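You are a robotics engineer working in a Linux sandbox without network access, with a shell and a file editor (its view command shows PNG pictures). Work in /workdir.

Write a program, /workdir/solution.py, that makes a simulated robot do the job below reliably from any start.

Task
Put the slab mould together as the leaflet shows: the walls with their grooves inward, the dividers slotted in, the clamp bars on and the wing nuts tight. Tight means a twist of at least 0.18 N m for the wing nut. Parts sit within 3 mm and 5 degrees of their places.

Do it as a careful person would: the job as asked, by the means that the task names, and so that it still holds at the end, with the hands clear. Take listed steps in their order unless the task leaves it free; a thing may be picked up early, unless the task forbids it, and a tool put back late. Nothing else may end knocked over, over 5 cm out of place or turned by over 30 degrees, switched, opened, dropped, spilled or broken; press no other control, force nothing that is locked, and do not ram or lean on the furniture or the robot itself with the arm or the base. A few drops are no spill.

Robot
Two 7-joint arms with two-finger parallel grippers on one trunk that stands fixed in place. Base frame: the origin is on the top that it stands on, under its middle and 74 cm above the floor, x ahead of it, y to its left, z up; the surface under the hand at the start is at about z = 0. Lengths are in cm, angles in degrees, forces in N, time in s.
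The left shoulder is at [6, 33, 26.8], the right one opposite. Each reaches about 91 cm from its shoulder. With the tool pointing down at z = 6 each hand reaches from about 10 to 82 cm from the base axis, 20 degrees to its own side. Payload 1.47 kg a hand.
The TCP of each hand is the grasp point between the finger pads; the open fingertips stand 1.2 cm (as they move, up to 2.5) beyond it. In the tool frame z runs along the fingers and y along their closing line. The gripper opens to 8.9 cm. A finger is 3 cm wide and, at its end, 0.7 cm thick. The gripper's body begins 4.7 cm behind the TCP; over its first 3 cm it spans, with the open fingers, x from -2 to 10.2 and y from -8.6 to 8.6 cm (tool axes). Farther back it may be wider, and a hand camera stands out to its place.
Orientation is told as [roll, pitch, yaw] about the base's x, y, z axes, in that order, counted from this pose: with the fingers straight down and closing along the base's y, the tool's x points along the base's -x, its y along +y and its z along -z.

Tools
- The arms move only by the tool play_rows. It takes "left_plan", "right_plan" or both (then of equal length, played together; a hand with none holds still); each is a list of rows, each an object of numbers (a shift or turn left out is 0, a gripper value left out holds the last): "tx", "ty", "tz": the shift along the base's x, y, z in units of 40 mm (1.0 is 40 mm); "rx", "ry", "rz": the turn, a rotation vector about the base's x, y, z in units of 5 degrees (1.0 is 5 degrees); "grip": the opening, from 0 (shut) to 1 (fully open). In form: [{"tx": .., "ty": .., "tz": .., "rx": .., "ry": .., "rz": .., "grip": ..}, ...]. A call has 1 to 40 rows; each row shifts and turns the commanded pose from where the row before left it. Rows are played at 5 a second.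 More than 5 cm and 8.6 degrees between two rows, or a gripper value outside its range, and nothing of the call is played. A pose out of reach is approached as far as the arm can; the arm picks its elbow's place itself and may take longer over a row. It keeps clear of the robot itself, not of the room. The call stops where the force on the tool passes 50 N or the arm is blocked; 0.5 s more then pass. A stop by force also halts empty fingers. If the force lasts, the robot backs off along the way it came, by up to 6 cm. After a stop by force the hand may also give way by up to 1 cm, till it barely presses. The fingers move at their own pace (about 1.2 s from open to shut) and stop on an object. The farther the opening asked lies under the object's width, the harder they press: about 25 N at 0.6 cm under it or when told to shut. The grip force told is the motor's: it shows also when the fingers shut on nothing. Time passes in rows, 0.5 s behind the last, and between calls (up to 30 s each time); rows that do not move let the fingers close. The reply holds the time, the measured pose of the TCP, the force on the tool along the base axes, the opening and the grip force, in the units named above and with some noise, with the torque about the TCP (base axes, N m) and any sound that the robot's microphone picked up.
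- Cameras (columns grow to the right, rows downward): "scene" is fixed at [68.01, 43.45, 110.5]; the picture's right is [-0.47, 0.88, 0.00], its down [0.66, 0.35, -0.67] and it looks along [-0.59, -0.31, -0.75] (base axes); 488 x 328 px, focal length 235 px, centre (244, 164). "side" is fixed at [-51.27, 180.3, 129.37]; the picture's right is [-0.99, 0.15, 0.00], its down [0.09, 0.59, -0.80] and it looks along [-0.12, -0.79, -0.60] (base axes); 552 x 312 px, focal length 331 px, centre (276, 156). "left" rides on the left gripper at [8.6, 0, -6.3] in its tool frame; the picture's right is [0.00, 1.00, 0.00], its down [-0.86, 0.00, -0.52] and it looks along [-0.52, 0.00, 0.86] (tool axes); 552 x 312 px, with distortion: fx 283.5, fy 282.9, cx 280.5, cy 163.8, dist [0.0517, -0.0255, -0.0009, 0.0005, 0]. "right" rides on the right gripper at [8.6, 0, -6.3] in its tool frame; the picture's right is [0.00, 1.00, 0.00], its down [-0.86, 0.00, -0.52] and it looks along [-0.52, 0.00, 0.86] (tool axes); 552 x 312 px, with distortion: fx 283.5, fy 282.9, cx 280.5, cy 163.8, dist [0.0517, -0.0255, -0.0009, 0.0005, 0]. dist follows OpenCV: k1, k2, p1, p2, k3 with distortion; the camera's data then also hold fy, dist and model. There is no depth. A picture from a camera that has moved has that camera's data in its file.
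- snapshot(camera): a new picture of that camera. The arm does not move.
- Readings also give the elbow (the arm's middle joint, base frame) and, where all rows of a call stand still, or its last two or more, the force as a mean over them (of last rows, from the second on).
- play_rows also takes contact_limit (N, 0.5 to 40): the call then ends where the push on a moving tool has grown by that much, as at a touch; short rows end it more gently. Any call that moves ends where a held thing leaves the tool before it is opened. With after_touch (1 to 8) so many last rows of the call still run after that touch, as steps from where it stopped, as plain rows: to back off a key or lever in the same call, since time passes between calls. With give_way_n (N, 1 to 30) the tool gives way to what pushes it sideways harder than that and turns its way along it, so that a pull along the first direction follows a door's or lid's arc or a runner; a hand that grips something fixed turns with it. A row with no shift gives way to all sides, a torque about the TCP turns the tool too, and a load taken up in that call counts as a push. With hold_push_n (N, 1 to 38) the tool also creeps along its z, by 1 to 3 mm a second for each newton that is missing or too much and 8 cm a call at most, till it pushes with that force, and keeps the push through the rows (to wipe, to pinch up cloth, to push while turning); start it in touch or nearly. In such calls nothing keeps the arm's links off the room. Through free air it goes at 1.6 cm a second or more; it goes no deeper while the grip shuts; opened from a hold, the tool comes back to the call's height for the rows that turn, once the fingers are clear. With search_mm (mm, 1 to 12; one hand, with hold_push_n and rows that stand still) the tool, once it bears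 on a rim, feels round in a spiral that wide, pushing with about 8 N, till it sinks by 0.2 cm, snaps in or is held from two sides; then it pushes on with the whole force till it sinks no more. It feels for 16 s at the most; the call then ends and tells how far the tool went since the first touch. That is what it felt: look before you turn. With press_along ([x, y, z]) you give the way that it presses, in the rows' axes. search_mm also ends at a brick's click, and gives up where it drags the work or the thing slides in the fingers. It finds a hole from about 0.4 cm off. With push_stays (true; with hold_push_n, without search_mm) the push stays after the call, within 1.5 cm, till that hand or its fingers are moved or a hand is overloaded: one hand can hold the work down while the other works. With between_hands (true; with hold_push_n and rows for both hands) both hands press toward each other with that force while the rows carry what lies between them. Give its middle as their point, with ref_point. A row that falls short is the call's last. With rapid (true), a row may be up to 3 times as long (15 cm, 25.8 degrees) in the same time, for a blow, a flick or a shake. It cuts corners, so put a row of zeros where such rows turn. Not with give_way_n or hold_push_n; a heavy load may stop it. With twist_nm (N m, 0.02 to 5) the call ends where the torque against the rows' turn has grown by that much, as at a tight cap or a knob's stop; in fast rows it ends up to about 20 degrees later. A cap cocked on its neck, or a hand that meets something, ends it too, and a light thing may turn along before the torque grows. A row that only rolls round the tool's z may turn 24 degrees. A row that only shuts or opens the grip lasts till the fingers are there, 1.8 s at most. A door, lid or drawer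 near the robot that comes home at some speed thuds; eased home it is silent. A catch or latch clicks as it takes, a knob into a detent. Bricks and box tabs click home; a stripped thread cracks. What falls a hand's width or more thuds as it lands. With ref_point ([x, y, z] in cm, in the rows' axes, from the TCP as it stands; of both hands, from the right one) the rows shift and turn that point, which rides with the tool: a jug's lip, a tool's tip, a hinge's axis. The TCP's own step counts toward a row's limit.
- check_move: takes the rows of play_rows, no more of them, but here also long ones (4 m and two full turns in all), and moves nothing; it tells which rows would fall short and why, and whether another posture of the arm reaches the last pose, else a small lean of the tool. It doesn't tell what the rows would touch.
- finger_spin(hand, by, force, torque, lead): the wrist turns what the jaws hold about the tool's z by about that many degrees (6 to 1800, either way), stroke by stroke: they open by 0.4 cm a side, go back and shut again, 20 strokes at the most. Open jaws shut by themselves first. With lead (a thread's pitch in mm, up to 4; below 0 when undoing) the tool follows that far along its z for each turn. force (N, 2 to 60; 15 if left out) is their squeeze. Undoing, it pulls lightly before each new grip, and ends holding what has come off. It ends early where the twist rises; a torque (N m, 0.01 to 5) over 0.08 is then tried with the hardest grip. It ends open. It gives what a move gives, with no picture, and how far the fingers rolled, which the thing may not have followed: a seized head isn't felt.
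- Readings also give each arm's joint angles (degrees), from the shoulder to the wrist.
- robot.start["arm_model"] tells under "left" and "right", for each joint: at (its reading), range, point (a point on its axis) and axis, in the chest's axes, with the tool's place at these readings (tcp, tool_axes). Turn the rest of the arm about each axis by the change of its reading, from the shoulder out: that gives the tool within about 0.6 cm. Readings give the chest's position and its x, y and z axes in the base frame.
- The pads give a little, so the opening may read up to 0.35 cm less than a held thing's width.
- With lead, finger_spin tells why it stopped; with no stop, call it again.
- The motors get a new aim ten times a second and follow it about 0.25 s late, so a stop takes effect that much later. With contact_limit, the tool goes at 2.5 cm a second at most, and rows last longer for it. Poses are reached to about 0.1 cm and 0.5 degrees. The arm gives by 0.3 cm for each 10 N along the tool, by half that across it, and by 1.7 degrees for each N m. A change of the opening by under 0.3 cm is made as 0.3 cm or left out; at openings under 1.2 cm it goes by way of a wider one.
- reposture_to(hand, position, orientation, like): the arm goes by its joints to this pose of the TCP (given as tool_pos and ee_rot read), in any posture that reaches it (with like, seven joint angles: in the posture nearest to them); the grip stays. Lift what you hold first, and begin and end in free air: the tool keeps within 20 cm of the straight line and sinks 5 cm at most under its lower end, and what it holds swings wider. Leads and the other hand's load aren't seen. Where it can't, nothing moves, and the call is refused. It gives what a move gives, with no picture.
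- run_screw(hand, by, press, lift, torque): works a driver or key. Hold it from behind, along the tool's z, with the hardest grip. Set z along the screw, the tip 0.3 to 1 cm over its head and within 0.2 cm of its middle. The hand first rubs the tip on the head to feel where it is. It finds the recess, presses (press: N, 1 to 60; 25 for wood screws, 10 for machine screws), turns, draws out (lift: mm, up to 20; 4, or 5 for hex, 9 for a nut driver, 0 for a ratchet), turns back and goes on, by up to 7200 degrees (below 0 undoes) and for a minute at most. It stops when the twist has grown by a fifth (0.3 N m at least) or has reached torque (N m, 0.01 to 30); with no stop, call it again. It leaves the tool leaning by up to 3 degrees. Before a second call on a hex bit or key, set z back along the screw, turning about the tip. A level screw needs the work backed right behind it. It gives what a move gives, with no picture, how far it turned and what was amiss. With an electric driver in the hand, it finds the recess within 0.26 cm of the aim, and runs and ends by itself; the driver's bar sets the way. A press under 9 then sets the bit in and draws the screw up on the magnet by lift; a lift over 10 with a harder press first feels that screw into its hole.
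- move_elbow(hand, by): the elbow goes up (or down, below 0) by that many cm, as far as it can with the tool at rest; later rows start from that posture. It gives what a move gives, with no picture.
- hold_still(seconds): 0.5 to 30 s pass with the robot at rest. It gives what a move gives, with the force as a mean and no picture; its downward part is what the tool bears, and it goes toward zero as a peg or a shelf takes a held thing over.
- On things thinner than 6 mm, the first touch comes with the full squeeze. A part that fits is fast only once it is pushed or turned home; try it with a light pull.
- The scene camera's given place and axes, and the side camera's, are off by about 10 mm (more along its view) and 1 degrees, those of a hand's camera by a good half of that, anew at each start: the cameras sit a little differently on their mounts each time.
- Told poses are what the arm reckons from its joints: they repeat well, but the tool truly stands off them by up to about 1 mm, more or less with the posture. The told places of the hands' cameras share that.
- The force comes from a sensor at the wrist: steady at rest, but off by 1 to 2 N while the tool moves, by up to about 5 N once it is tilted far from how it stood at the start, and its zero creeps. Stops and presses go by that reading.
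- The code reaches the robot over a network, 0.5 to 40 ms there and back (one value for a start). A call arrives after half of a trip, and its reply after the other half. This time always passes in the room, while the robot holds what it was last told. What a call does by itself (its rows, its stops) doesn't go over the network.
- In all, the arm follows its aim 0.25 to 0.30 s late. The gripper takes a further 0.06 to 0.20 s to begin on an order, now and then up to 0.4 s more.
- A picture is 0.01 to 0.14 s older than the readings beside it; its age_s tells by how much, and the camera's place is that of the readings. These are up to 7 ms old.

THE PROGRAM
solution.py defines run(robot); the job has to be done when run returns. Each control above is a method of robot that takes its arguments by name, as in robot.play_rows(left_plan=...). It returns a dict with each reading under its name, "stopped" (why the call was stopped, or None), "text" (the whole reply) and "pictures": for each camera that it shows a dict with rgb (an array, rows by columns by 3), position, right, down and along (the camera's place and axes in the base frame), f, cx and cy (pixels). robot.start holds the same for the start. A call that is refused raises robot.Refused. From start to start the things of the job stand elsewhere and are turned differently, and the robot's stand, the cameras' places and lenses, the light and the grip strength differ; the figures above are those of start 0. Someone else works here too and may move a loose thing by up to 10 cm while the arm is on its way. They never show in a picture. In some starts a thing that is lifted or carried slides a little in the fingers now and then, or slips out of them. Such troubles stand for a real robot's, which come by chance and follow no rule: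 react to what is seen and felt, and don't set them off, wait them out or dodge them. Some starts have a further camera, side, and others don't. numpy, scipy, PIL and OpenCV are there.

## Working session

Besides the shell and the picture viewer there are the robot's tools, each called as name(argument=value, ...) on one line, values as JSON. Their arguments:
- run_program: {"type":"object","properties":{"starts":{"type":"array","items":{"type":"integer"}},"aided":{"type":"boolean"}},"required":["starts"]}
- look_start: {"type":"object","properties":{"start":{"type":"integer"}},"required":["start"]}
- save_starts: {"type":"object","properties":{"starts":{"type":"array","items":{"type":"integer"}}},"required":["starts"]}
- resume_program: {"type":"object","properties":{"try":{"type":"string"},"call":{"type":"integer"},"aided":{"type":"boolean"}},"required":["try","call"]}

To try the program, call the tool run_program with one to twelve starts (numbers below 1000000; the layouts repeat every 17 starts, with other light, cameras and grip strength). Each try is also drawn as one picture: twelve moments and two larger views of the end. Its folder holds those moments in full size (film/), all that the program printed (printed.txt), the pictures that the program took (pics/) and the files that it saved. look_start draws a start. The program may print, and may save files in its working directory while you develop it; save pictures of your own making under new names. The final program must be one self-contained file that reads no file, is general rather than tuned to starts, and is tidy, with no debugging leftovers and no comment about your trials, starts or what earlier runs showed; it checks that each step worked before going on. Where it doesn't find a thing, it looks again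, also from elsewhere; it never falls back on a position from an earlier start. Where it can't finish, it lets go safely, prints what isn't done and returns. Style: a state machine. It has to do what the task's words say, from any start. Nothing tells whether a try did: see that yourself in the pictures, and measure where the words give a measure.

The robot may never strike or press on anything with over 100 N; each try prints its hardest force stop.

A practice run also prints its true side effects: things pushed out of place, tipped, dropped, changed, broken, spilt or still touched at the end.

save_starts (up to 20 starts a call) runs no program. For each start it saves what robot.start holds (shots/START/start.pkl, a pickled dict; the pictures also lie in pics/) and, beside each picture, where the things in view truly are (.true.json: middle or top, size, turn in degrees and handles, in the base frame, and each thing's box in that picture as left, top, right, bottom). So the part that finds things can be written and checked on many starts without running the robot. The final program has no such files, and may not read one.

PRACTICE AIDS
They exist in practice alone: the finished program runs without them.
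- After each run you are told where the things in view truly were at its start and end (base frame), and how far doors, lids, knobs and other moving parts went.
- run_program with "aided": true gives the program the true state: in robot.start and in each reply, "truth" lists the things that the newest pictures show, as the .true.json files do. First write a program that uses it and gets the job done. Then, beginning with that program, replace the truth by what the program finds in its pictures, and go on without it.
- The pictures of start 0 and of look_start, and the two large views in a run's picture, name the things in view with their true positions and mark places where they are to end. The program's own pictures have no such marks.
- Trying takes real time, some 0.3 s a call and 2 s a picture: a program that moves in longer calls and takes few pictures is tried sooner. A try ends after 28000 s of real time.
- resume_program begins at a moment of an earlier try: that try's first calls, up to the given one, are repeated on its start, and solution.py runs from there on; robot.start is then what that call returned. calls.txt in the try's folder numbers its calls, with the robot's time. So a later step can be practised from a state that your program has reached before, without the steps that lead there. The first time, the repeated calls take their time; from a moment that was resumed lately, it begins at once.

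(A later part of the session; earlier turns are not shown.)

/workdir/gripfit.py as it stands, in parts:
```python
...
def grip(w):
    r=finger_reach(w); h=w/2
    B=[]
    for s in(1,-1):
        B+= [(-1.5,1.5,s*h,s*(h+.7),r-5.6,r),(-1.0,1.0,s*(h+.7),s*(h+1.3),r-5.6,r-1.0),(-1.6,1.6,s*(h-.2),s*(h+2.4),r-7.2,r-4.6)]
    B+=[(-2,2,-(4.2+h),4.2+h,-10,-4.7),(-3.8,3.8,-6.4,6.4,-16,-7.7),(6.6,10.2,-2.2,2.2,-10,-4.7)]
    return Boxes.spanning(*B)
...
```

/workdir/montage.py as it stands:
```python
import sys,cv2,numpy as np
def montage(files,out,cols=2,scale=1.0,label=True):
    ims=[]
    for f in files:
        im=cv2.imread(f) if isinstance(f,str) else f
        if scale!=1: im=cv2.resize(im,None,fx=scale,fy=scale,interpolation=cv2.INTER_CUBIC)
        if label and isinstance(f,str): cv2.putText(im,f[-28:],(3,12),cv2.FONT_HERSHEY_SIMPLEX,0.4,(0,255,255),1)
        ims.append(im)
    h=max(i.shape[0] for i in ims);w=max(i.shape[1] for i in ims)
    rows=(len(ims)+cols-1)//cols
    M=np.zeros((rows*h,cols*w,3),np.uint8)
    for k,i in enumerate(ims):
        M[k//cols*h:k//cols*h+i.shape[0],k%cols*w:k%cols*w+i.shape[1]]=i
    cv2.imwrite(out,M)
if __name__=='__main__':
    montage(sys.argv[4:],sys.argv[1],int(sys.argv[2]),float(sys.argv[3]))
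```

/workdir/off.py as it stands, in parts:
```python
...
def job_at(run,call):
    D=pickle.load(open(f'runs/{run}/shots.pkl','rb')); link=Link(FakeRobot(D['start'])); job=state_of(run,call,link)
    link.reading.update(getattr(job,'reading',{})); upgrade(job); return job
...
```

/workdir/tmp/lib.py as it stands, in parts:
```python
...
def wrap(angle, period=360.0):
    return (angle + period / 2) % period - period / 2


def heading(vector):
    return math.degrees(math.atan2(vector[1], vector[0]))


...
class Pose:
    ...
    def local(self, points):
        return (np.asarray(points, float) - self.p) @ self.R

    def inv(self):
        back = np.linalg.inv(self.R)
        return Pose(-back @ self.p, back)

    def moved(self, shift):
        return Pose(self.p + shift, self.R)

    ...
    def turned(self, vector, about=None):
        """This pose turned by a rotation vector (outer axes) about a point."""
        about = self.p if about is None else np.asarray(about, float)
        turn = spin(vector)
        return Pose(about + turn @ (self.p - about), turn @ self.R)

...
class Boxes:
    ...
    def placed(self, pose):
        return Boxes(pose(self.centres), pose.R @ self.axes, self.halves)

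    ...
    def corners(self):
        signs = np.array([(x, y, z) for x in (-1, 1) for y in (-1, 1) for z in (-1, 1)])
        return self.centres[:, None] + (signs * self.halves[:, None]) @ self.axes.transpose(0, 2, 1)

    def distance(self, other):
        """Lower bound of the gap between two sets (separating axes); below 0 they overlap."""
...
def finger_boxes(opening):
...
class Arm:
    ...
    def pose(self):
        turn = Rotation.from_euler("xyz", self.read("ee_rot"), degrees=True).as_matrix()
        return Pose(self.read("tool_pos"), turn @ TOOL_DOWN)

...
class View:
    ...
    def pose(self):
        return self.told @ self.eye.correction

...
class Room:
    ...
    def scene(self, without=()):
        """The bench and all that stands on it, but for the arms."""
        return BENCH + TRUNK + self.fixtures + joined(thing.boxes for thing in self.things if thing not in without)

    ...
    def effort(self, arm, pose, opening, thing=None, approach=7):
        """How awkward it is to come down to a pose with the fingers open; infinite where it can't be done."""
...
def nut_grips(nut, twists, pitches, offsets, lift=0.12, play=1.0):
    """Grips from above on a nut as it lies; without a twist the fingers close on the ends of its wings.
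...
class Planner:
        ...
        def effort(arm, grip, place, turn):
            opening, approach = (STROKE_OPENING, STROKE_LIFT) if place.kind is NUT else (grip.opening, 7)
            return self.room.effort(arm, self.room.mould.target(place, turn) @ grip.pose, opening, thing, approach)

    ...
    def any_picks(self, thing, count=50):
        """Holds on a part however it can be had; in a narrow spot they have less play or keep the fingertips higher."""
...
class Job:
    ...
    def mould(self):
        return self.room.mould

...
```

```bash
cd /workdir && cat src/g_room.py src/fa_mould.py
```

```text
# ---------------------------------------------------------------- keeping clear

TRUNK = Boxes.column(0, 0, 5.6, 0, 5) + Boxes.column(0, 0, 5.0, 5, 16) + Boxes.column(0, 0, 2.5, 16, 100)
BEHIND_TRUNK = Boxes.spanning((-100, -9, -18, 18, 0, 100))
DETOUR = np.array([25, 20, 0, 25, 20, 25, 40])
LEVERS = np.array([0.8, 0.9, 0, 0.7, 0.4, 0.5, 0.3])  # cm that the hand moves for a degree of each joint


def descent(height, end):
    """Poses straight down from a height to a pose, without that."""
    return [end.at_height(z) for z in np.arange(height, end.p[2] + 0.1, -4.0)]


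class Room:
    """What stands around the arms, and ways that keep clear of it."""

    def __init__(self, arms):
        self.arms = arms
        self.fixtures, self.other_work, self.cautious = Boxes(), Boxes(), True
        self.mould, self.loose, self.free_spots = None, [], []
        self.chance = np.random.default_rng(0)

    @property
    def things(self):
        return (self.mould.things if self.mould else []) + self.loose

    @property
    def joint_margin(self):
        return 10 if self.cautious else 3

    def other(self, arm):
        return self.arms[1 - self.arms.index(arm)]

    def scene(self, without=()):
        """The bench and all that stands on it, but for the arms."""
        return BENCH + TRUNK + self.fixtures + joined(thing.boxes for thing in self.things if thing not in without)

    def obstacles(self, arm, without=(), other_arm=True):
        """Everything that this arm could hit; the other arm may be left out if it is to be parked."""
        other = self.other(arm)
        boxes = self.scene(without) + (self.other_work if self.cautious else Boxes())
        boxes += other.pedestal + Boxes.column(*other.chain.shoulder[:2], 12.5, 17, 36)
        return boxes + other.boxes(1.5) if other_arm else boxes

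    @staticmethod
    def clearance(arm, joints, hand_boxes, obstacles):
        hand = hand_boxes.placed(arm.chain.frames(joints)[0])
        return min(hand.distance(obstacles + arm.stem.grown(0.4) + BEHIND_TRUNK),
                   arm.chain.links(joints).distance(obstacles) + 1.0)

    def gap(self, arm, pose, hand_boxes, obstacles, joint_margin=None):
        """Clearance of an arm with its tool at a pose; minus infinity where it can't get there."""
        joints = arm.chain.solve(pose)
        if joints is None or arm.chain.margin(joints) < (joint_margin or self.joint_margin):
            return -math.inf
        return self.clearance(arm, joints, hand_boxes, obstacles)

    def effort(self, arm, pose, opening, thing=None, approach=7):
        """How awkward it is to come down to a pose with the fingers open; infinite where it can't be done."""
        hand, obstacles = gripper_boxes(opening, 0.7), self.obstacles(arm, [thing], other_arm=False)
        if any(self.gap(arm, via, hand, obstacles) < 0.1 for via in (pose, pose.raised(2.5))):
            return math.inf
        clearance = self.gap(arm, pose.backed(approach), hand, obstacles)
        if clearance < 0.5:
            return math.inf
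        joints = arm.chain.solve(pose)
        return max(0, 30 - arm.chain.margin(joints)) / 6 + max(0, 3 - clearance) / 2 + abs(joints[3] - 120) / 60

    @staticmethod
    def within_reach(arm, pose):
        """The pose, drawn toward the shoulder if it would stretch the arm."""
        inward = unit((arm.chain.shoulder - pose.p) * [1, 1, 0])
        for pull in np.arange(0, 20, 1.5):
            joints = arm.chain.solve(pose.moved(pull * inward))
            if joints is not None and joints[3] > 36:
                return pose.moved(pull * inward)
        return pose

    @staticmethod
    def plain_routes(arm, goal):
        """Straight to the goal; or up, across and down, the lowest first."""
        start, chain = arm.pose, arm.chain
        arc = chain.arc(chain.solve(start, loosely=True), chain.solve(goal))
        shares = np.linspace(0, 1, len(arc) + 2)[1:-1]
        chord = [Pose(start.p + share * (goal.p - start.p), via.R) for share, via in zip(shares, arc)]
        inward = [via.moved(12 * math.sin(math.pi * share) * unit((chain.shoulder - via.p) * [1, 1, 0]))
                  for share, via in zip(shares, arc)]
        yield [], chord, []
        for height, track in itertools.product(np.arange(max(start.p[2], goal.p[2]), 52, 4.0), (chord, arc, inward)):
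            yield descent(height, start)[::-1], [via.at_height(height) for via in track], descent(height, goal)

    def winding_route(self, first, last, is_free):
        """Joint angles along a free way, or None: two trees of paths grow toward each other from its ends."""
        def branches(path, aim):
            count = math.ceil(np.linalg.norm((aim - path[-1]) * LEVERS) / 2.5)
            steps = list(itertools.takewhile(is_free, np.linspace(path[-1], aim, count + 1)[1:]))
            return [path + steps[:length] for length in range(len(steps) + 1)], len(steps) == count

        def grow(tree, aim):
            paths, arrived = branches(min(tree, key=lambda path: np.linalg.norm((aim - path[-1]) * LEVERS)), aim)
            tree += paths[1:]
            return paths[-1], arrived

        trees = [[first]], [[last]]
        for attempt in range(300):
            side = attempt % 2
            around = first + self.chance.random() * (last - first)
            ours, _ = grow(trees[side], around + self.chance.normal(size=7) * DETOUR * min(1.3, 0.5 + attempt / 60))
            theirs, met = grow(trees[1 - side], ours[-1])
            if met:
                route = theirs + ours[-2::-1] if side else ours + theirs[-2::-1]
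                for _ in range(25):
                    start, end = sorted(self.chance.integers(len(route), size=2))
                    paths, arrived = branches(route[:start + 1], route[end])
                    route = paths[-1] + route[end + 1:] if arrived else route
                return route[1:-1]
        return None

    def way(self, arm, goal):
        """Poses that lead safely to the goal, each with its clearance. After a balk, a winding way comes first."""
        obstacles, hand, chain = self.obstacles(arm), arm.hand_boxes, arm.chain
        first, last = chain.solve(arm.pose, loosely=True), chain.solve(goal)
        if first is None or last is None:
            raise NoWay(f"a pose is out of the {arm.hand} hand's reach")
        ends = [(end.p, self.clearance(arm, joints, hand, obstacles) - 0.3) for end, joints in ((arm.pose, first), (goal, last))]

        def plain(need):
            for route in self.plain_routes(arm, goal):
                leasts = min(need, ends[0][1]), need, min(need, ends[1][1])
                vias = [(self.within_reach(arm, via), least) for stretch, least in zip(route, leasts) for via in stretch]
                if all(self.gap(arm, via, hand, obstacles, 2) >= least for via, least in vias):
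                    joints = [first] + [chain.solve(via) for via, _ in vias] + [last]
                    if np.abs(np.diff(joints, axis=0)).max() < 45:
                        return joints[1:-1]
            return None

        def winding(need):
            def is_free(joints):
                point = chain.frames(joints)[0].p
                least = min(need, *(slack + 0.1 * np.linalg.norm(point - end) for end, slack in ends))
                return (chain.margin(joints) >= min(5, chain.margin(first), chain.margin(last))
                        and joints[5] >= min(20, first[5], last[5]) and self.clearance(arm, joints, hand, obstacles) >= least)
            return self.winding_route(first, last, is_free)

        for need, search in itertools.product((2.0, 0.8), (winding, plain) if arm.balked else (plain, winding)):
            route = search(need)
            log('   way', arm.hand, search.__name__, need, route and len(route)) if search is winding or need < 2 else None
            if route is not None:
                return [(chain.frames(via)[0], self.clearance(arm, via, hand, obstacles)) for via in route] + [(goal, 0.0)]
        raise NoWay(f"no free way was found for the {arm.hand} hand")

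    def go(self, arm, goal):
        """Moves along a free way, in legs between which the elbow is brought back."""
        way, leg = self.way(arm, goal), []
        arm.balked = True
        for via, gap in way:
            leg.append(via)
            if via is goal or len(leg) >= 7 and gap > 4:
                arm.follow(leg)
                if via is not goal:
                    arm.straighten()
                leg = []
        arm.balked = False

    def back_out(self, arm):
        """Feels a hand up and toward its own side of the room, after a move that went wrong."""
        if arm.pose.p[2] < 18:
            arm.feel((18 - arm.pose.p[2]) * Z, limit=10, step=0.5)
        if arm.balked:
            home = arm.chain.shoulder + 36 * unit((arm.pose.p - arm.chain.shoulder) * [1, 1, 0])
            arm.feel(6 * unit(home - arm.pose.p), limit=10, step=0.5)
        arm.straighten()

    def park(self, arm):
        """Takes an arm out of the other's way, as far to its own side as the room allows."""
        side = np.sign(arm.chain.shoulder[1])
        hand, obstacles = arm.hand_boxes, self.obstacles(arm)
        for azimuth in side * np.array([85, 65, 45, 25, 5, -15, -30, -45]):
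            for radius in (32, 26):
                goal = Pose(arm.chain.shoulder * [1, 1, 0] + radius * direction(azimuth) + 34 * Z,
                            tool_axes(azimuth + 180))
                if np.linalg.norm(goal.p - arm.pose.p) < 1:
                    return
                if self.gap(arm, goal, hand, obstacles) > 3:
                    with contextlib.suppress(NoWay):
                        return self.go(arm, goal)
        raise Trouble(f"no place was found to park the {arm.hand} arm")

    def view(self, arm):
        """A new picture of this arm's camera."""
        picture = arm.link.call("snapshot", camera=arm.hand)["pictures"][arm.hand]
        fingers = finger_boxes(arm.opening).grown(0.15).placed(arm.pose)
        return View(picture, arm.eye, TRUNK + self.other(arm).boxes() + arm.pedestal + fingers)

    def viewpoints(self, arm, point, distance, count, screens=Boxes(), slants=(CAMERA_SLANT, 15, 45, 0, 55)):
        """Up to so many safe poses from which the camera sees a point past some screens, spread round it."""
        hand, obstacles = gripper_boxes(FULL_OPEN), self.obstacles(arm, other_arm=False)
        screens += self.fixtures + TRUNK + arm.pedestal + self.other(arm).pedestal
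        azimuth, poses = heading(point - arm.chain.shoulder), []
        for roll in range(20, 341, 20):
            for slant in slants:
                pose = looking_at(point, distance, azimuth + roll, slant)
                if not screens.hide(point[None], pose(CAMERA_AT))[0] and self.gap(arm, pose, hand, obstacles, 17) > 2.5:
                    poses.append(pose)
                    break
        picks = sorted({int((index + 0.5) * len(poses) / count) for index in range(count)})
        poses = [poses[index] for index in picks] if poses else []
        return poses if (arm.pose.yaw + 180 - azimuth) % 360 < 180 else poses[::-1]

    def views_from(self, arm, poses):
        """Pictures from those of the poses that can be reached."""
        views = []
        if poses:
            self.park(self.other(arm))
        for pose in poses:
            with contextlib.suppress(NoWay):
                self.go(arm, pose)
                if arm.opening < FULL_OPEN - 1:
                    arm.set_opening(FULL_OPEN)
                views.append(self.view(arm))
        return views


# ---------------------------------------------------------------- the mould

STROKE_OPENING, STROKE_LIFT = 4.4, 4.0


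class Place:
    """Where a part belongs on the base. From the entry height down to its home, it has only a fine play.

    The rests are spots (x, y, z, turn) of the mould on which the part can stand level for a moment, the best first.
    """

    def __init__(self, kind, pose, entry, rests):
        self.kind, self.pose, self.entry, self.rests = kind, pose, entry, rests
        self.home = THREAD_TOP if kind is NUT else pose.p[2]
        self.turns = range(0, 360, 30) if kind is NUT else (0,) if kind.grooves else (0, 180)
        self.sweep = range(0, -211, -30) if kind is NUT else (0,)
        self.thing, self.rightings, self.spoilt = None, 0, False


def leaflet_steps():
    """The places of the parts, step by step as the leaflet shows them."""
    sides, bar_top = (1, -1), RIM + BAR.height
    return [[Place(LONG_WALL, flat(0, 8.8 * side, PLATE_TOP, 90 + 90 * side), PLATE_TOP + 0.8,
                   [(0, y * side, FLOOR_TOP, 0) for y in (5, 0, 7)]) for side in sides],
            [Place(SHORT_WALL, flat(9.0 * side, 0, PLATE_TOP, 90 * side), RIM,
                   [(0.8 * side, 0, FLOOR_TOP, turn) for turn in (45, -45, 90, -90)]) for side in sides],
            [Place(TWO_SLOT, flat(0, 0, FLOOR_TOP), RIM,
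                   [(x, y, RIM, 0) for x in (0, 4, -4) for y in (8.9, -8.9)] + [(0, 0, FLOOR_TOP, turn) for turn in (45, -45)])],
            [Place(ONE_SLOT, flat(CELL * side, 0, FLOOR_TOP, 90), RIM,
                   [(x * side, y, RIM, 0) for x in (5.7, 0, -5.7) for y in (4.4, -4.4)]) for side in sides],
            [Place(BAR, flat(9.0 * side, 0, RIM, 90), STUD_TOP, [(x * side, 0, RIM, 0) for x in (5.75, 0, -5.75)])
             for side in sides],
            [Place(NUT, flat(x, y, bar_top), STUD_TOP, [(x, y - 3 * np.sign(y), bar_top, 0)]) for x, y in STUDS]]


class Mould:
    """The base and the parts that have been put on it. Each wing nut is tried for tightness twice, crosswise."""

    def __init__(self, pose):
        self.base = Thing(BASE, pose)
        self.level, self.in_doubt = 0.0, False
        self.steps = leaflet_steps()
        self.untried = [self.steps[-1][corner] for corner in (0, 3, 1, 2)] * 2

    @property
    def places(self):
        return [place for step in self.steps for place in step]

    @property
    def things(self):
        return [self.base] + [place.thing for place in self.places if place.thing]

    def open_places(self):
        """The empty places of the first step that isn't done."""
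        return next(filter(None, ([place for place in step if not place.thing] for step in self.steps)), [])

    def is_open_to(self, place):
        """Whether no part of a later step bars the way to a place."""
        later = itertools.takewhile(lambda step: place not in step, self.steps[::-1])
        return place.kind is ONE_SLOT or not any(other.thing for step in later for other in step)

    def target(self, place, turn=0):
        """The pose for a part, lined up with the grooves that take its ends."""
        pose = self.base.pose @ place.pose.turned(turn * Z)
        grooves = [thing.pose(groove) for thing in self.things for groove in thing.kind.grooves]
        ends = pose(np.outer((-0.5, 0.5), place.kind.length * X))
        near = [groove for end in ends for groove in grooves if np.linalg.norm((groove - end)[:2]) < 0.5]
        if len(near) != 2:
            return pose
        return flat(*np.mean(near, 0)[:2], pose.p[2], heading(near[1] - near[0]))

    def move_to(self, pose):
        """Notes that the base stands at another pose, with all that is on it."""
        motion = pose @ self.base.pose.inv()
        for thing in self.things:
            thing.pose = motion @ thing.pose

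    def measure(self, views, scenery, doubt=1.0):
        """Fits the mould as the leaflet shows it to new views, and then each part; returns the places of those astray."""
        base = self.base.pose.at_height(self.level)
        places = [place for place in self.places if place.thing and place.kind.outlines]
        ideal = [Thing(BASE, base)] + [Thing(place.kind, base @ place.pose) for place in places]
        whole = Group(ideal, (doubt, doubt, 0.08, 0.07, 0.07, 3 * doubt))
        others = [thing for thing in scenery if thing.kind is NUT or thing not in self.things]
        fit(views, [whole], others, reaches=COARSE if doubt > 0.5 else (4,) + FINE, choosy=True)
        log('  mould q %.2f n %d' % (whole.quality, whole.seen.sum()), whole.total, whole.spread)
        if whole.quality < 0.5:
            raise MouldMoved("the mould is not where it was")
        self.move_to(flat(*ideal[0].pose.p, ideal[0].pose.yaw))
        singles = [Group([place.thing], (0.05, 0.05, 0, 0, 0, 0.2)) for place in places]
        if singles:
            fit(views, singles, scenery, reaches=(2, 1.5), choosy=True)
        log('   singles', [(g.things[0].kind.name[:5], round(g.quality, 2), int(g.seen.sum()), g.total[[0, 1, 5]].round(3).tolist()) for g in singles])
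        astray = [place for place, group in zip(places, singles)
                  if group.seen.sum() > 40 and group.quality < 0.4 and not place.spoilt]
        self.in_doubt |= bool(astray)
        return astray

    def contains(self, place, thing):
        """Whether a part sits in a place; a wing nut need only be on its stud."""
        target = self.target(place)
        if thing.kind is NUT:
            return thing.pose.R[2, 2] > 0.9 and np.all(np.abs(thing.pose.p - target.p) < (0.35, 0.35, 1.0))
        gaps = [(thing.pose @ symmetry).gap(target) for symmetry in thing.kind.symmetries]
        return any(np.linalg.norm(shift) < 0.25 and np.linalg.norm(turn) < 3 for shift, turn in gaps)
```

```bash
cd /workdir && cat > t63.py <<'E'
from off import *
import off
off.log=lambda *a:None
log=lambda *a:None
run='038_start74'
calls=[int(l.split()[3]) for l in open(f'runs/{run}/out.txt') if l.startswith('== choose')]
for call in calls[1:12:2]:
    job=job_at(run,call); t=job.stray; b=job.mould.base.pose
    if t not in job.room.loose: job.room.loose.append(t)
    for cautious in (True,False):
        job.room.cautious=cautious
        job.planner.failed_picks=[]
        t0=time.time(); p=job.planner.any_picks(t); print(run,call,b.local(t.middle),(b.inv()@t.pose).R[:,2],[round(h.cost,1) for h in p[:5]],round(time.time()-t0))
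    around=job.room.scene([t])
    gs=[g for lift,play in itertools.product((0.12,0.5,0.95),(1.0,.4)) for g in nut_grips(t,range(0,360,15),(0,14,-14,23,-23,30,-30,38,-36,46),(0,.5,-.5,1,-1),lift,play)]
    d=np.array([[finger_boxes(o).placed(t.pose@g.pose).distance(around) for o in (g.opening,g.width)] for g in gs])
    ok=(d[:,0]>=.1)&(d[:,1]>=-.2)
    print('   grips',len(gs),'ok',ok.sum(),'best gap',np.sort(d[:,0])[-3:], 'n failed',len(job_at(run,call).planner.failed_picks))
    if ok.any():
        for i in np.nonzero(ok)[0][:5]:
            g=gs[i]; P=t.pose@g.pose
            print('     ',round(g.cost,1),round(g.width,2),round(g.opening,2),(b.inv()@P).R[:,1],(b.inv()@P).R[:,2],[job.room.effort(a,P,g.opening,t) for a in job.arms])
E
python t63.py
```

```text
038_start74 1357 [-0.499  4.637  3.212] [ 0.178  0.894 -0.411] [] 1
038_start74 1357 [-0.499  4.637  3.212] [ 0.178  0.894 -0.411] [] 1
   grips 800 ok 0 best gap [-0.014 -0.014 -0.014] n failed 5
038_start74 1430 [0.148 4.982 3.275] [ 0.33   0.846 -0.419] [] 1
038_start74 1430 [0.148 4.982 3.275] [ 0.33   0.846 -0.419] [] 1
   grips 680 ok 0 best gap [0.063 0.08  0.08 ] n failed 7
038_start74 1504 [0.775 5.697 3.16 ] [-0.007  0.924 -0.382] [] 1
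038_start74 1504 [0.775 5.697 3.16 ] [-0.007  0.924 -0.382] [] 1
   grips 656 ok 0 best gap [-0.063 -0.063 -0.063] n failed 9
038_start74 1578 [0.581 5.721 3.174] [-0.148  0.914 -0.378] [] 1
038_start74 1578 [0.581 5.721 3.174] [-0.148  0.914 -0.378] [] 1
   grips 604 ok 0 best gap [-0.101 -0.028 -0.028] n failed 11
038_start74 1652 [0.403 5.863 3.171] [-0.493  0.783 -0.379] [] 1
038_start74 1652 [0.403 5.863 3.171] [-0.493  0.783 -0.379] [] 1
   grips 652 ok 0 best gap [-0.078 -0.075 -0.075] n failed 13
038_start74 1801 [0.057 6.098 3.336] [-0.637  0.666 -0.389] [] 1
038_start74 1801 [0.057 6.098 3.336] [-0.637  0.666 -0.389] [] 1
   grips 548 ok 0 best gap [-0.297 -0.089 -0.089] n failed 14
```

```bash
cd /workdir && cat > t64.py <<'E'
from off import *
import off
off.log=lambda *a:None
log=lambda *a:None
run='038_start74'
job=job_at(run,1357); t=job.stray; b=job.mould.base.pose
if t not in job.room.loose: job.room.loose.append(t)
job.planner.failed_picks=[]
P0=b.inv()@t.pose; m0=b.local(t.middle)
for cx,cy in ((0,4.2),(5.7,4.2),(-5.7,-4.2)):
  for yaw in range(0,180,15):
    t.pose=b@P0.turned(yaw*Z,m0).moved(np.array([cx-m0[0],cy-m0[1],0]))
    job.room.cautious=False
    p=job.planner.any_picks(t,8)
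    s=''
    for h in p[:2]:
        Q=t.pose@h.grip.pose
        s+=' | cost %.1f/%.1f w %.2f o %.2f twist %.0f pitch %.0f tip %.2f'%(h.cost,h.grip.cost,h.grip.width,h.grip.opening,wrap(heading(Q.R[:,1])-t.pose.yaw,180),np.degrees(np.arccos(-Q.R[2,2])),b.local(finger_boxes(h.grip.width).placed(Q).corners().reshape(-1,3))[:,2].min()-2.6)
    print(cx,cy,'wing dir %.0f'%wrap((b.inv()@t.pose).yaw,180),len(p),s)
E
python t64.py
```

```text
0 4.2 wing dir -9 0 
0 4.2 wing dir 6 4  | cost 7.8/7.3 w 2.99 o 3.39 twist 60 pitch 0 tip 0.40 | cost 7.8/7.3 w 2.99 o 3.39 twist 60 pitch 0 tip 0.40
0 4.2 wing dir 21 8  | cost 4.2/3.7 w 2.99 o 3.99 twist 60 pitch 0 tip 0.40 | cost 4.2/3.7 w 2.99 o 3.99 twist 60 pitch 0 tip 0.40
0 4.2 wing dir 36 8  | cost 4.2/3.7 w 2.99 o 3.99 twist 60 pitch 0 tip 0.40 | cost 4.2/3.7 w 3.35 o 4.35 twist 45 pitch 0 tip 0.40
0 4.2 wing dir 51 8  | cost 4.2/3.7 w 2.99 o 3.99 twist 60 pitch 0 tip 0.40 | cost 4.2/3.7 w 3.35 o 4.35 twist 45 pitch 0 tip 0.40
0 4.2 wing dir 66 8  | cost 4.2/3.7 w 3.69 o 4.69 twist 15 pitch 0 tip 0.40 | cost 4.2/3.7 w 3.69 o 4.69 twist 15 pitch 0 tip 0.40
0 4.2 wing dir 81 8  | cost 2.2/1.7 w 3.54 o 4.54 twist 0 pitch 0 tip 0.40 | cost 2.2/1.7 w 3.54 o 4.54 twist -0 pitch 0 tip 0.40
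0 4.2 wing dir -84 8  | cost 2.2/1.7 w 3.54 o 4.54 twist 0 pitch 0 tip 0.40 | cost 2.4/2.0 w 3.54 o 4.54 twist 0 pitch 0 tip 0.40
0 4.2 wing dir -69 4  | cost 6.0/5.6 w 3.54 o 3.94 twist 0 pitch 0 tip 0.40 | cost 6.6/5.6 w 3.54 o 3.94 twist 0 pitch 0 tip 0.40
0 4.2 wing dir -54 0 
0 4.2 wing dir -39 0 
0 4.2 wing dir -24 0 
5.7 4.2 wing dir -9 0 
5.7 4.2 wing dir 6 0 
5.7 4.2 wing dir 21 0 
5.7 4.2 wing dir 36 0 
5.7 4.2 wing dir 51 0 
5.7 4.2 wing dir 66 0 
5.7 4.2 wing dir 81 0 
5.7 4.2 wing dir -84 0 
5.7 4.2 wing dir -69 0 
5.7 4.2 wing dir -54 0 
5.7 4.2 wing dir -39 0 
5.7 4.2 wing dir -24 0 
-5.7 -4.2 wing dir -9 0 
-5.7 -4.2 wing dir 6 0 
-5.7 -4.2 wing dir 21 0 
-5.7 -4.2 wing dir 36 8  | cost 4.3/3.7 w 2.99 o 3.99 twist 60 pitch 0 tip 0.40 | cost 4.6/4.0 w 2.99 o 3.99 twist 60 pitch 0 tip 0.40
-5.7 -4.2 wing dir 51 8  | cost 4.3/3.7 w 3.35 o 4.35 twist 45 pitch 0 tip 0.40 | cost 4.7/3.7 w 3.35 o 4.35 twist 45 pitch 0 tip 0.40
-5.7 -4.2 wing dir 66 8  | cost 4.3/3.7 w 3.64 o 4.64 twist 30 pitch 0 tip 0.40 | cost 4.6/3.7 w 3.64 o 4.64 twist 30 pitch 0 tip 0.40
-5.7 -4.2 wing dir 81 8  | cost 4.3/3.7 w 3.69 o 4.69 twist 15 pitch 0 tip 0.40 | cost 4.6/3.7 w 3.69 o 4.69 twist 15 pitch 0 tip 0.40
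-5.7 -4.2 wing dir -84 8  | cost 2.3/1.7 w 3.54 o 4.54 twist 0 pitch 0 tip 0.40 | cost 2.6/1.7 w 3.54 o 4.54 twist -0 pitch 0 tip 0.40
-5.7 -4.2 wing dir -69 0 
-5.7 -4.2 wing dir -54 0 
-5.7 -4.2 wing dir -39 0 
-5.7 -4.2 wing dir -24 0 
```

```bash
cd /workdir && for r in runs/033_start*; do echo "## $r"; awk '/^==/{s=$2" "$4} /TROUBLE/{print s, $0} /^ *find /{print "      ", substr($0,1,110)}' $r/out.txt | cut -c1-150 | head -24; done
```

```text
## runs/033_start68
         find wing nut [35.93 17.37  2.  ] [(array([35.897, 16.11 ,  1.365]), array([ 0.133,  0.937, -0.323]))]
         find wing nut [35.91 17.39  2.  ] [(array([36.082, 17.267,  1.29 ]), array([-0.006,  0.875, -0.484]))]
         find wing nut [ 35.89 -29.18   2.  ] [(array([ 35.898, -29.412,   1.597]), array([-0.031,  0.615,  0.788]))]
choose 1144    TROUBLE no way was found to fetch a wing nut
         find wing nut [ 35.898 -29.412   2.   ] [(array([ 35.851, -29.293,   1.373]), array([-0.144,  0.932, -0.331]
## runs/033_start70
pick_up 639    TROUBLE the fingers missed the wing nut
         find wing nut [19.92  36.889  2.   ] [(array([19.499, 37.216,  0.608]), array([ 0.198,  0.923, -0.329]))]
         find wing nut [ 34.29 -24.13   2.  ] [(array([ 34.927, -24.433,   1.442]), array([-0.14 ,  0.908, -0.394]))]
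seat 921    TROUBLE the wing nut did not go in
         find wing nut [ 34.24 -24.21   2.  ] [(array([ 33.841, -24.699,   1.388]), array([-0.135,  0.941, -0.311]))]
         find wing nut [ 34.36 -24.22   2.  ] [(array([ 34.804, -23.689,   1.399]), array([-0.156,  0.931, -0.329]))]
## runs/033_start71
set_level 127    TROUBLE the long wall slipped out of the right hand
         find long wall [39.25 -1.37  2.  ] [(array([36.754, -2.542,  3.244]), array([-0.002, -1.   ,  0.025]))]
seat 535    TROUBLE the one-slot divider did not go in
set_level 626    TROUBLE the one-slot divider slipped out of the left hand
         find one-slot divider [ 35.36 -13.63   2.  ] [(array([ 34.322, -16.885,   1.987]), array([-0.011, -0.892,  0
push_part 662    TROUBLE the one-slot divider had to be pushed free
         find one-slot divider [ 38.586 -16.576   2.   ] [(array([ 36.141, -16.924,   1.75 ]), array([-0.009, -0.936,
choose 686    TROUBLE no way was found to fetch a one-slot divider
         find one-slot divider [ 36.141 -16.924   2.   ] [(array([ 36.162, -16.904,   1.75 ]), array([-0.009, -0.942,
choose 697    TROUBLE no way was found to fetch a one-slot divider
         find one-slot divider [ 36.162 -16.904   2.   ] [(array([ 36.158, -16.906,   1.739]), array([-0.008, -0.949,
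choose 707    TROUBLE no way was found to fetch a one-slot divider
         find one-slot divider [ 36.158 -16.906   2.   ] [(array([ 36.138, -16.924,   1.741]), array([-0.008, -0.941,
choose 717    TROUBLE no way was found to fetch a one-slot divider
         find one-slot divider [ 36.138 -16.924   2.   ] [(array([ 36.142, -16.909,   1.719]), array([-0.009, -0.945,
choose 727    TROUBLE no way was found to fetch a one-slot divider
         find one-slot divider [ 36.142 -16.909   2.   ] [(array([ 36.151, -16.914,   1.749]), array([0.008, 0.944, 0
choose 737    TROUBLE no way was found to fetch a one-slot divider
         find one-slot divider [ 36.151 -16.914   2.   ] [(array([ 36.142, -16.917,   1.74 ]), array([-0.008, -0.941,
choose 747    TROUBLE no way was found to fetch a one-slot divider
         find one-slot divider [ 36.142 -16.917   2.   ] [(array([ 36.151, -16.901,   1.738]), array([-0.007, -0.948,
choose 757    TROUBLE no way was found to fetch a one-slot divider
         find one-slot divider [ 36.151 -16.901   2.   ] [(array([ 36.164, -16.896,   1.768]), array([-0.008, -0.945,
choose 767    TROUBLE no way was found to fetch a one-slot divider
## runs/033_start74
seat 200    TROUBLE the long wall did not go in
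pick_up 601    TROUBLE the clamp bar slipped out of the right hand
         find clamp bar [ 37.42 -33.56   2.  ] [(array([ 32.799, -33.551,   1.319]), array([ 0.001, -0.014,  1.   ]))
pick_up 681    TROUBLE the wing nut slipped out of the right hand
         find wing nut [12.64 -7.26  2.  ] [(array([11.885, -7.08 ,  0.533]), array([ 0.106,  0.891, -0.441]))]
         find wing nut [ 35.76 -24.92   2.  ] [(array([ 36.447, -24.819,   1.364]), array([-0.149,  0.924, -0.353]))]
pick_up 1015    TROUBLE the wing nut slipped out of the left hand
         find wing nut [32.26 35.56  2.  ] [(array([32.947, 35.077,  0.587]), array([-0.16 ,  0.928, -0.336]))]
pick_up 1142    TROUBLE the left hand did not arrive: it fell short
lay_down 1149    TROUBLE the wing nut slipped out of the left hand
         find wing nut [29.06 -8.48  2.  ] [(array([30.997, -3.815,  3.155]), array([-0.068,  0.911, -0.407]))]
choose 1175    TROUBLE no way was found to fetch a wing nut
         find wing nut [30.997 -3.815  2.   ] [(array([30.988, -3.854,  3.234]), array([-0.085,  0.907, -0.413]))]
choose 1185    TROUBLE no way was found to fetch a wing nut
         find wing nut [30.988 -3.854  2.   ] [(array([30.973, -3.861,  3.205]), array([-0.075,  0.911, -0.405]))]
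choose 1196    TROUBLE no way was found to fetch a wing nut
         find wing nut [30.973 -3.861  2.   ] [(array([30.971, -3.88 ,  3.19 ]), array([-0.063,  0.915, -0.399]))]
choose 1206    TROUBLE no way was found to fetch a wing nut
         find wing nut [30.971 -3.88   2.   ] [(array([30.985, -3.883,  3.214]), array([-0.083,  0.91 , -0.407]))]
choose 1216    TROUBLE no way was found to fetch a wing nut
         find wing nut [30.985 -3.883  2.   ] [(array([30.967, -3.846,  3.221]), array([-0.081,  0.911, -0.404]))]
choose 1227    TROUBLE no way was found to fetch a wing nut
         find wing nut [30.967 -3.846  2.   ] [(array([30.995, -3.875,  3.155]), array([-0.084,  0.912, -0.402]))]
choose 1238    TROUBLE no way was found to fetch a wing nut
## runs/033_start75
hover 909    TROUBLE the wing nut is not where it was
         find wing nut [41.38   3.432  2.   ] [(array([41.307,  3.621,  0.698]), array([ 0.002,  0.708, -0.706]))]
         find wing nut [35.82 -2.58  2.  ] [(array([36.06 , -3.83 ,  1.431]), array([-0.141,  0.939, -0.312]))]
## runs/033_start77
         find wing nut [35.83 12.3   2.  ] [(array([34.824, 11.766,  1.386]), array([ 0.138,  0.939, -0.316]))]
## runs/033_start78
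         find wing nut [35.85 12.38  2.  ] [(array([36.874, 11.745,  1.403]), array([ 0.136,  0.934, -0.331]))]
         find wing nut [35.87 12.39  2.  ] [(array([36.493, 11.874,  1.374]), array([-0.143,  0.934, -0.327]))]
## runs/033_start79
seat 224    TROUBLE the long wall did not go in
regroup 231    TROUBLE the long wall slipped out of the right hand
         find long wall [ 23.86 -18.17   2.  ] [(array([ 23.901, -22.152,   4.481]), array([ 0.001, -0.004, -1.   ]))
hand_over 715    TROUBLE the left hand did not arrive: it fell short
         find wing nut [36.03  7.44  2.  ] [(array([36.717,  6.426,  1.42 ]), array([ 0.144,  0.9  , -0.412]))]
         find wing nut [35.92 -2.56  2.  ] [(array([35.026, -3.751,  1.422]), array([-0.153,  0.926, -0.345]))]
         find wing nut [ 36.782 -21.862   2.   ] []
         find wing nut [ 12.782 -21.858   2.   ] [(array([ 7.108, -9.857,  0.551]), array([ 0.018,  0.895, -0.446]))]
         find wing nut [35.9  -2.55  2.  ] [(array([35.261, -2.22 ,  1.431]), array([ 0.142,  0.929, -0.341]))]
## runs/033_start80
set_level 302    TROUBLE the short wall slipped out of the right hand
         find short wall [33.39  6.8   2.  ] [(array([32.369,  8.523,  2.429]), array([ 0.102, -0.989,  0.105]))]
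seat 517    TROUBLE the one-slot divider did not go in
hand_over 1048    TROUBLE the wing nut slipped out of the left hand
         find wing nut [24.58 17.64  2.  ] [(array([15.129, 13.586,  0.608]), array([ 0.128,  0.922, -0.364]))]
set_level 1103    TROUBLE the wing nut slipped out of the right hand
         find wing nut [31.45  9.07  2.  ] [(array([30.814,  7.714,  2.119]), array([-0.038,  0.02 ,  0.999]))]
         find wing nut [35.86 12.57  2.  ] [(array([35.861, 11.919,  1.458]), array([ 0.154,  0.923, -0.351]))]
set_level 1281    TROUBLE the wing nut slipped out of the right hand
         find wing nut [30.56  5.09  2.  ] [(array([27.817, 12.507,  1.488]), array([ 0.124,  0.933, -0.337]))]
         find wing nut [35.79 12.51  2.  ] [(array([35.941, 12.592,  1.447]), array([ 0.139,  0.93 , -0.341]))]
seat 1417    TROUBLE the wing nut did not go in
seat 1526    TROUBLE the wing nut did not go in
lay_down 1609    TROUBLE the wing nut slipped out of the right hand
         find wing nut [35.82 12.58  2.  ] [(array([39.81 , 14.226,  1.927]), array([ 0.009,  0.173, -0.985]))]
lay_down 1654    TROUBLE the wing nut slipped out of the right hand
         find wing nut [38.98 13.9   2.  ] [(array([38.033,  6.539,  1.322]), array([-0.026,  0.891, -0.453]))]
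         find wing nut [35.84 12.51  2.  ] [(array([35.677, 12.403,  1.456]), array([ 0.144,  0.941, -0.307]))]
## runs/033_start81
         find wing nut [35.85 -4.57  2.  ] [(array([35.933, -4.103,  1.382]), array([-0.152,  0.935, -0.321]))]
lay_down 1002    TROUBLE the wing nut slipped out of the left hand
         find wing nut [39.13 41.54  2.  ] [(array([35.515, 41.729,  0.984]), array([ 0.178,  0.836, -0.519]))]
         find wing nut [35.92 -4.56  2.  ] [(array([35.702, -4.238,  1.426]), array([ 0.122,  0.9  , -0.419]))]
choose 1262    TROUBLE no way was found to fetch a wing nut
         find wing nut [35.515 41.729  2.   ] [(array([35.526, 41.835,  1.047]), array([ 0.214,  0.798, -0.564]))]
choose 1275    TROUBLE no way was found to fetch a wing nut
         find wing nut [35.526 41.835  2.   ] [(array([35.526, 41.835,  0.986]), array([ 0.252,  0.804, -0.539]))]
choose 1286    TROUBLE no way was found to fetch a wing nut
         find wing nut [35.526 41.835  2.   ] [(array([35.54 , 41.852,  1.013]), array([ 0.231,  0.79 , -0.569]))]
choose 1297    TROUBLE no way was found to fetch a wing nut
         find wing nut [35.54  41.852  2.   ] [(array([35.515, 41.832,  1.037]), array([ 0.223,  0.799, -0.558]))]
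choose 1308    TROUBLE no way was found to fetch a wing nut
         find wing nut [35.515 41.832  2.   ] [(array([35.524, 41.852,  1.034]), array([ 0.223,  0.8  , -0.557]))]
choose 1319    TROUBLE no way was found to fetch a wing nut
         find wing nut [35.524 41.852  2.   ] [(array([35.516, 41.846,  1.047]), array([ 0.207,  0.792, -0.574]))]
choose 1330    TROUBLE no way was found to fetch a wing nut
         find wing nut [35.516 41.846  2.   ] [(array([35.532, 41.858,  1.055]), array([ 0.211,  0.792, -0.573]))]
choose 1341    TROUBLE no way was found to fetch a wing nut
         find wing nut [35.532 41.858  2.   ] [(array([35.531, 41.838,  1.051]), array([ 0.209,  0.798, -0.565]))]
choose 1352    TROUBLE no way was found to fetch a wing nut
         find wing nut [35.531 41.838  2.   ] [(array([35.509, 41.839,  1.035]), array([ 0.217,  0.791, -0.572]))]
choose 1363    TROUBLE no way was found to fetch a wing nut
         find wing nut [35.509 41.839  2.   ] [(array([35.517, 41.855,  1.014]), array([ 0.225,  0.792, -0.567]))]
## runs/033_start83
         find wing nut [ 33.37 -24.48   2.  ] [(array([ 33.968, -24.51 ,   1.41 ]), array([ 0.139,  0.937, -0.32 ]))]
         find wing nut [ 33.45 -24.41   2.  ] [(array([ 33.165, -24.766,   1.405]), array([-0.143,  0.944, -0.298]))]
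## runs/033_start84
seat 157    TROUBLE the long wall did not go in
         find two-slot divider [ 37.403 -32.127   2.   ] [(array([ 36.89 , -49.873,   2.955]), array([0.001, 0.132, 0
set_level 408    TROUBLE the two-slot divider slipped out of the right hand
         find two-slot divider [ 24.48 -33.34   2.  ] [(array([ 22.069, -30.177,   4.528]), array([ 0.344, -0.622, -0
hand_over 450    TROUBLE the right hand could not take the two-slot divider
hand_over 499    TROUBLE the right hand could not take the two-slot divider
         find two-slot divider [ 25.71 -23.24   2.  ] [(array([ 25.231, -31.371,   5.666]), array([ 0.113,  0.06 , -0
set_level 627    TROUBLE the two-slot divider did not meet the mould as it should
set_level 636    TROUBLE the two-slot divider did not meet the mould as it should
set_level 643    TROUBLE the two-slot divider did not meet the mould as it should
set_level 650    TROUBLE the two-slot divider did not meet the mould as it should
set_level 657    TROUBLE the two-slot divider did not meet the mould as it should
set_level 664    TROUBLE the two-slot divider did not meet the mould as it should
set_level 671    TROUBLE the two-slot divider did not meet the mould as it should
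set_level 678    TROUBLE the two-slot divider did not meet the mould as it should
set_level 685    TROUBLE the two-slot divider did not meet the mould as it should
set_level 692    TROUBLE the two-slot divider did not meet the mould as it should
set_level 699    TROUBLE the two-slot divider did not meet the mould as it should
set_level 706    TROUBLE the two-slot divider did not meet the mould as it should
set_level 713    TROUBLE the two-slot divider did not meet the mould as it should
give_up 719    TROUBLE the right hand met something on its way
finish 726    TROUBLE reposture_to was refused: it found no way there; nothing moved
```

```bash
cd /workdir && cat exp12.py | head -40; cat devlog.py | head -80
```

```text
def run(robot):
    CALLS[0]=RESUME[0]; job,state=load_state(robot,RESUME[1]); room=job.room; arm=job.arms[0]; b=job.mould.base.pose
    def look():
        arm.set_opening(FULL_OPEN)
        room.go(arm,VIEW); v=room.view(arm)
        T=[t for t in arm.link.reading.get('truth',[]) if t['name']=='wing nut' and t['centre'][2]<6]
        log('  truth',[(b.local(t['centre']).round(2).tolist(),round(wrap(t.get('yaw')-b.yaw)),t.get('tilt')) for t in T]); return v
    try:
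        room.park(job.arms[1])
        c=b((0,4,3))
        VIEW=room.viewpoints(arm,c,22,1,slants=(0,))[0]
        look()
        def drag(x,y,turn,shift,force,twist=0,pitch=0):
            arm.shut()
            opts=[Pose(b((x,y,4.4)),tool_axes(b.yaw+turn+k,pitch)).backed(finger_reach(0)) for k in (0,180)]
            g=min(opts,key=lambda p:room.effort(arm,p,0))
            log('drag',x,y,turn,shift,force,twist,room.effort(arm,g,0))
            room.go(arm,g.raised(6)); arm.line(g.raised(1)); arm.settle(g.raised(0.8))
            t=arm.feel(-2.2*Z,limit=2,step=0.1); log('   touch',t,b.local(arm.pose(2.47*Z)))
            arm.play([row()]*6,hold_push_n=force); log('   held',b.local(arm.pose(2.47*Z)),arm.read('contact_force')@b.R)
            for k in range(4):
                arm.play([row(b.R@np.array(shift)/16,twist/16*Z)]*4+[row()]*2,hold_push_n=force,push_stays=True); log('   at',b.local(arm.pose(2.47*Z)),arm.read('contact_force')@b.R)
            arm.line(arm.pose.raised(7)); look()
        drag(-0.9,1.9,90,(0,1.2,0),4)
        drag(-0.9,1.9,90,(1.2,0,0),4)
    except Exception:
        import traceback; log(traceback.format_exc())
    finally: dump(robot)


# ================= dev only
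import pickle, time
np.set_printoptions(precision=3,suppress=True,linewidth=200)
OUT=open('out.txt','w')
def log(*a): print(*a,file=OUT,flush=True)
def st(tag,a): log(tag,a.hand,a.pose.p,a.read('ee_rot'),a.read('joint angles'),'F',a.read('contact_force'),'T',a.read('wrist_torque'),'w',a.opening,a.read('grasp_force'))
SHOTS=[]; TAG=['']
_view=Room.view
def _v(self,arm):
    v=_view(self,arm); r=arm.link.reading
    SHOTS.append(dict(hand=arm.hand,tag=TAG[0],picture=r['pictures'][arm.hand],reading={k:x for k,x in r.items() if k not in('pictures','text')})); v.number=len(SHOTS)-1
    return v
Room.view=_v
_ti=Trouble.__init__
def _t(self,*a): log('   TROUBLE',*a); Exception.__init__(self,*a)
Trouble.__init__=_t
_rep=Arm.reposture
def _r(self,goal): log('   reposture',self.hand,self.read('joint angles')); _rep(self,goal)
Arm.reposture=_r
def dump(robot): pickle.dump(dict(shots=SHOTS,start={k:v for k,v in robot.start.items() if k!='pictures'}),open('shots.pkl','wb'))
_arr=Arm.follow
def _a(self,path,step=3.0):
    j=self.read('joint angles'); goal=path[-1]
    try: _arr(self,path,step)
    except Trouble:
        log('     from',j,'goal',goal.p,self.chain.solve(goal,True)); st('     at',self); log('     ',said(self.link.reading['text'])); raise
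Arm.follow=_a
import io, base64, zlib
CALLS=[0]
_call=Link.call
def _c(self,name,**k):
    r=_call(self,name,**k); CALLS[0]+=1
    if 'leant' in r.get('text','') : log('   LEANT',CALLS[0],said(r['text']))
    return r
Link.call=_c
def _named():
    d={k:v for k,v in globals().items() if isinstance(v,(type,Kind)) and getattr(v,'__module__','')==Kind.__module__}
    return d
class _P(pickle.Pickler):
    def persistent_id(s,o):
        if isinstance(o,Link): return 'link'
        if isinstance(o,View): return 'view'
        return s.names.get(id(o))
def save_state(job,state):
    f=io.BytesIO(); p=_P(f); p.names={id(v):k for k,v in _named().items()}; job.reading={k:x for k,x in job.arms[0].link.reading.items() if k not in('pictures','text','truth')}; p.dump((job,state.__name__))
    STATES[CALLS[0]]=base64.b64encode(zlib.compress(f.getvalue())).decode()
STATES={}
def load_state(robot,text):
    link=Link(robot)
    class U(pickle.Unpickler):
        def persistent_load(s,k): return link if k=='link' else None if k=='view' else globals()[k]
    job,name=U(io.BytesIO(zlib.decompress(base64.b64decode(text)))).load()
    job.views=[]
    return job,getattr(job,name)
def dump(robot):
    pickle.dump(dict(shots=SHOTS,start={k:v for k,v in robot.start.items() if k!='pictures'}),open('shots.pkl','wb'))
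    pickle.dump(STATES,open('states.pkl','wb'))
RESUME=None
JOB=[None]
def STOP(job,state): return False
_ls=load_state
def load_state(robot,text):
    job,state=_ls(robot,text)
    for t in job.room.things+([job.plan.thing] if job.plan else []): t.views=[v for v in t.views if v]
    upgrade(job)
    return job,state
def said(t): return ' | '.join(l for l in t.split('\n') if not l.startswith(('left_','right_','chest','clock')) and 'joints allow' not in l)[:400]

def upgrade(job):
    room=job.room
    room.__dict__.setdefault('chance',np.random.default_rng(0)); room.__dict__.setdefault('cautious',True)
    for a in job.arms: a.__dict__.setdefault('balked',False); a.__dict__.setdefault('wary',False); c=functools.partial(Boxes.column,*a.chain.shoulder[:2]); a.stem=c(6.4,0,1.5)+c(5,0,33)
    m=room.mould
    if m:
        m.__dict__.setdefault('untried',[m.steps[-1][c] for c in (0,3,1,2)]*2)
        for p in m.places: p.home=THREAD_TOP if p.kind is NUT else p.pose.p[2]
    job.__dict__.setdefault('resume_at',job.choose); job.__dict__.setdefault('pushes',0)
    if job.plan: job.plan.__dict__.setdefault('troubles',0)
```

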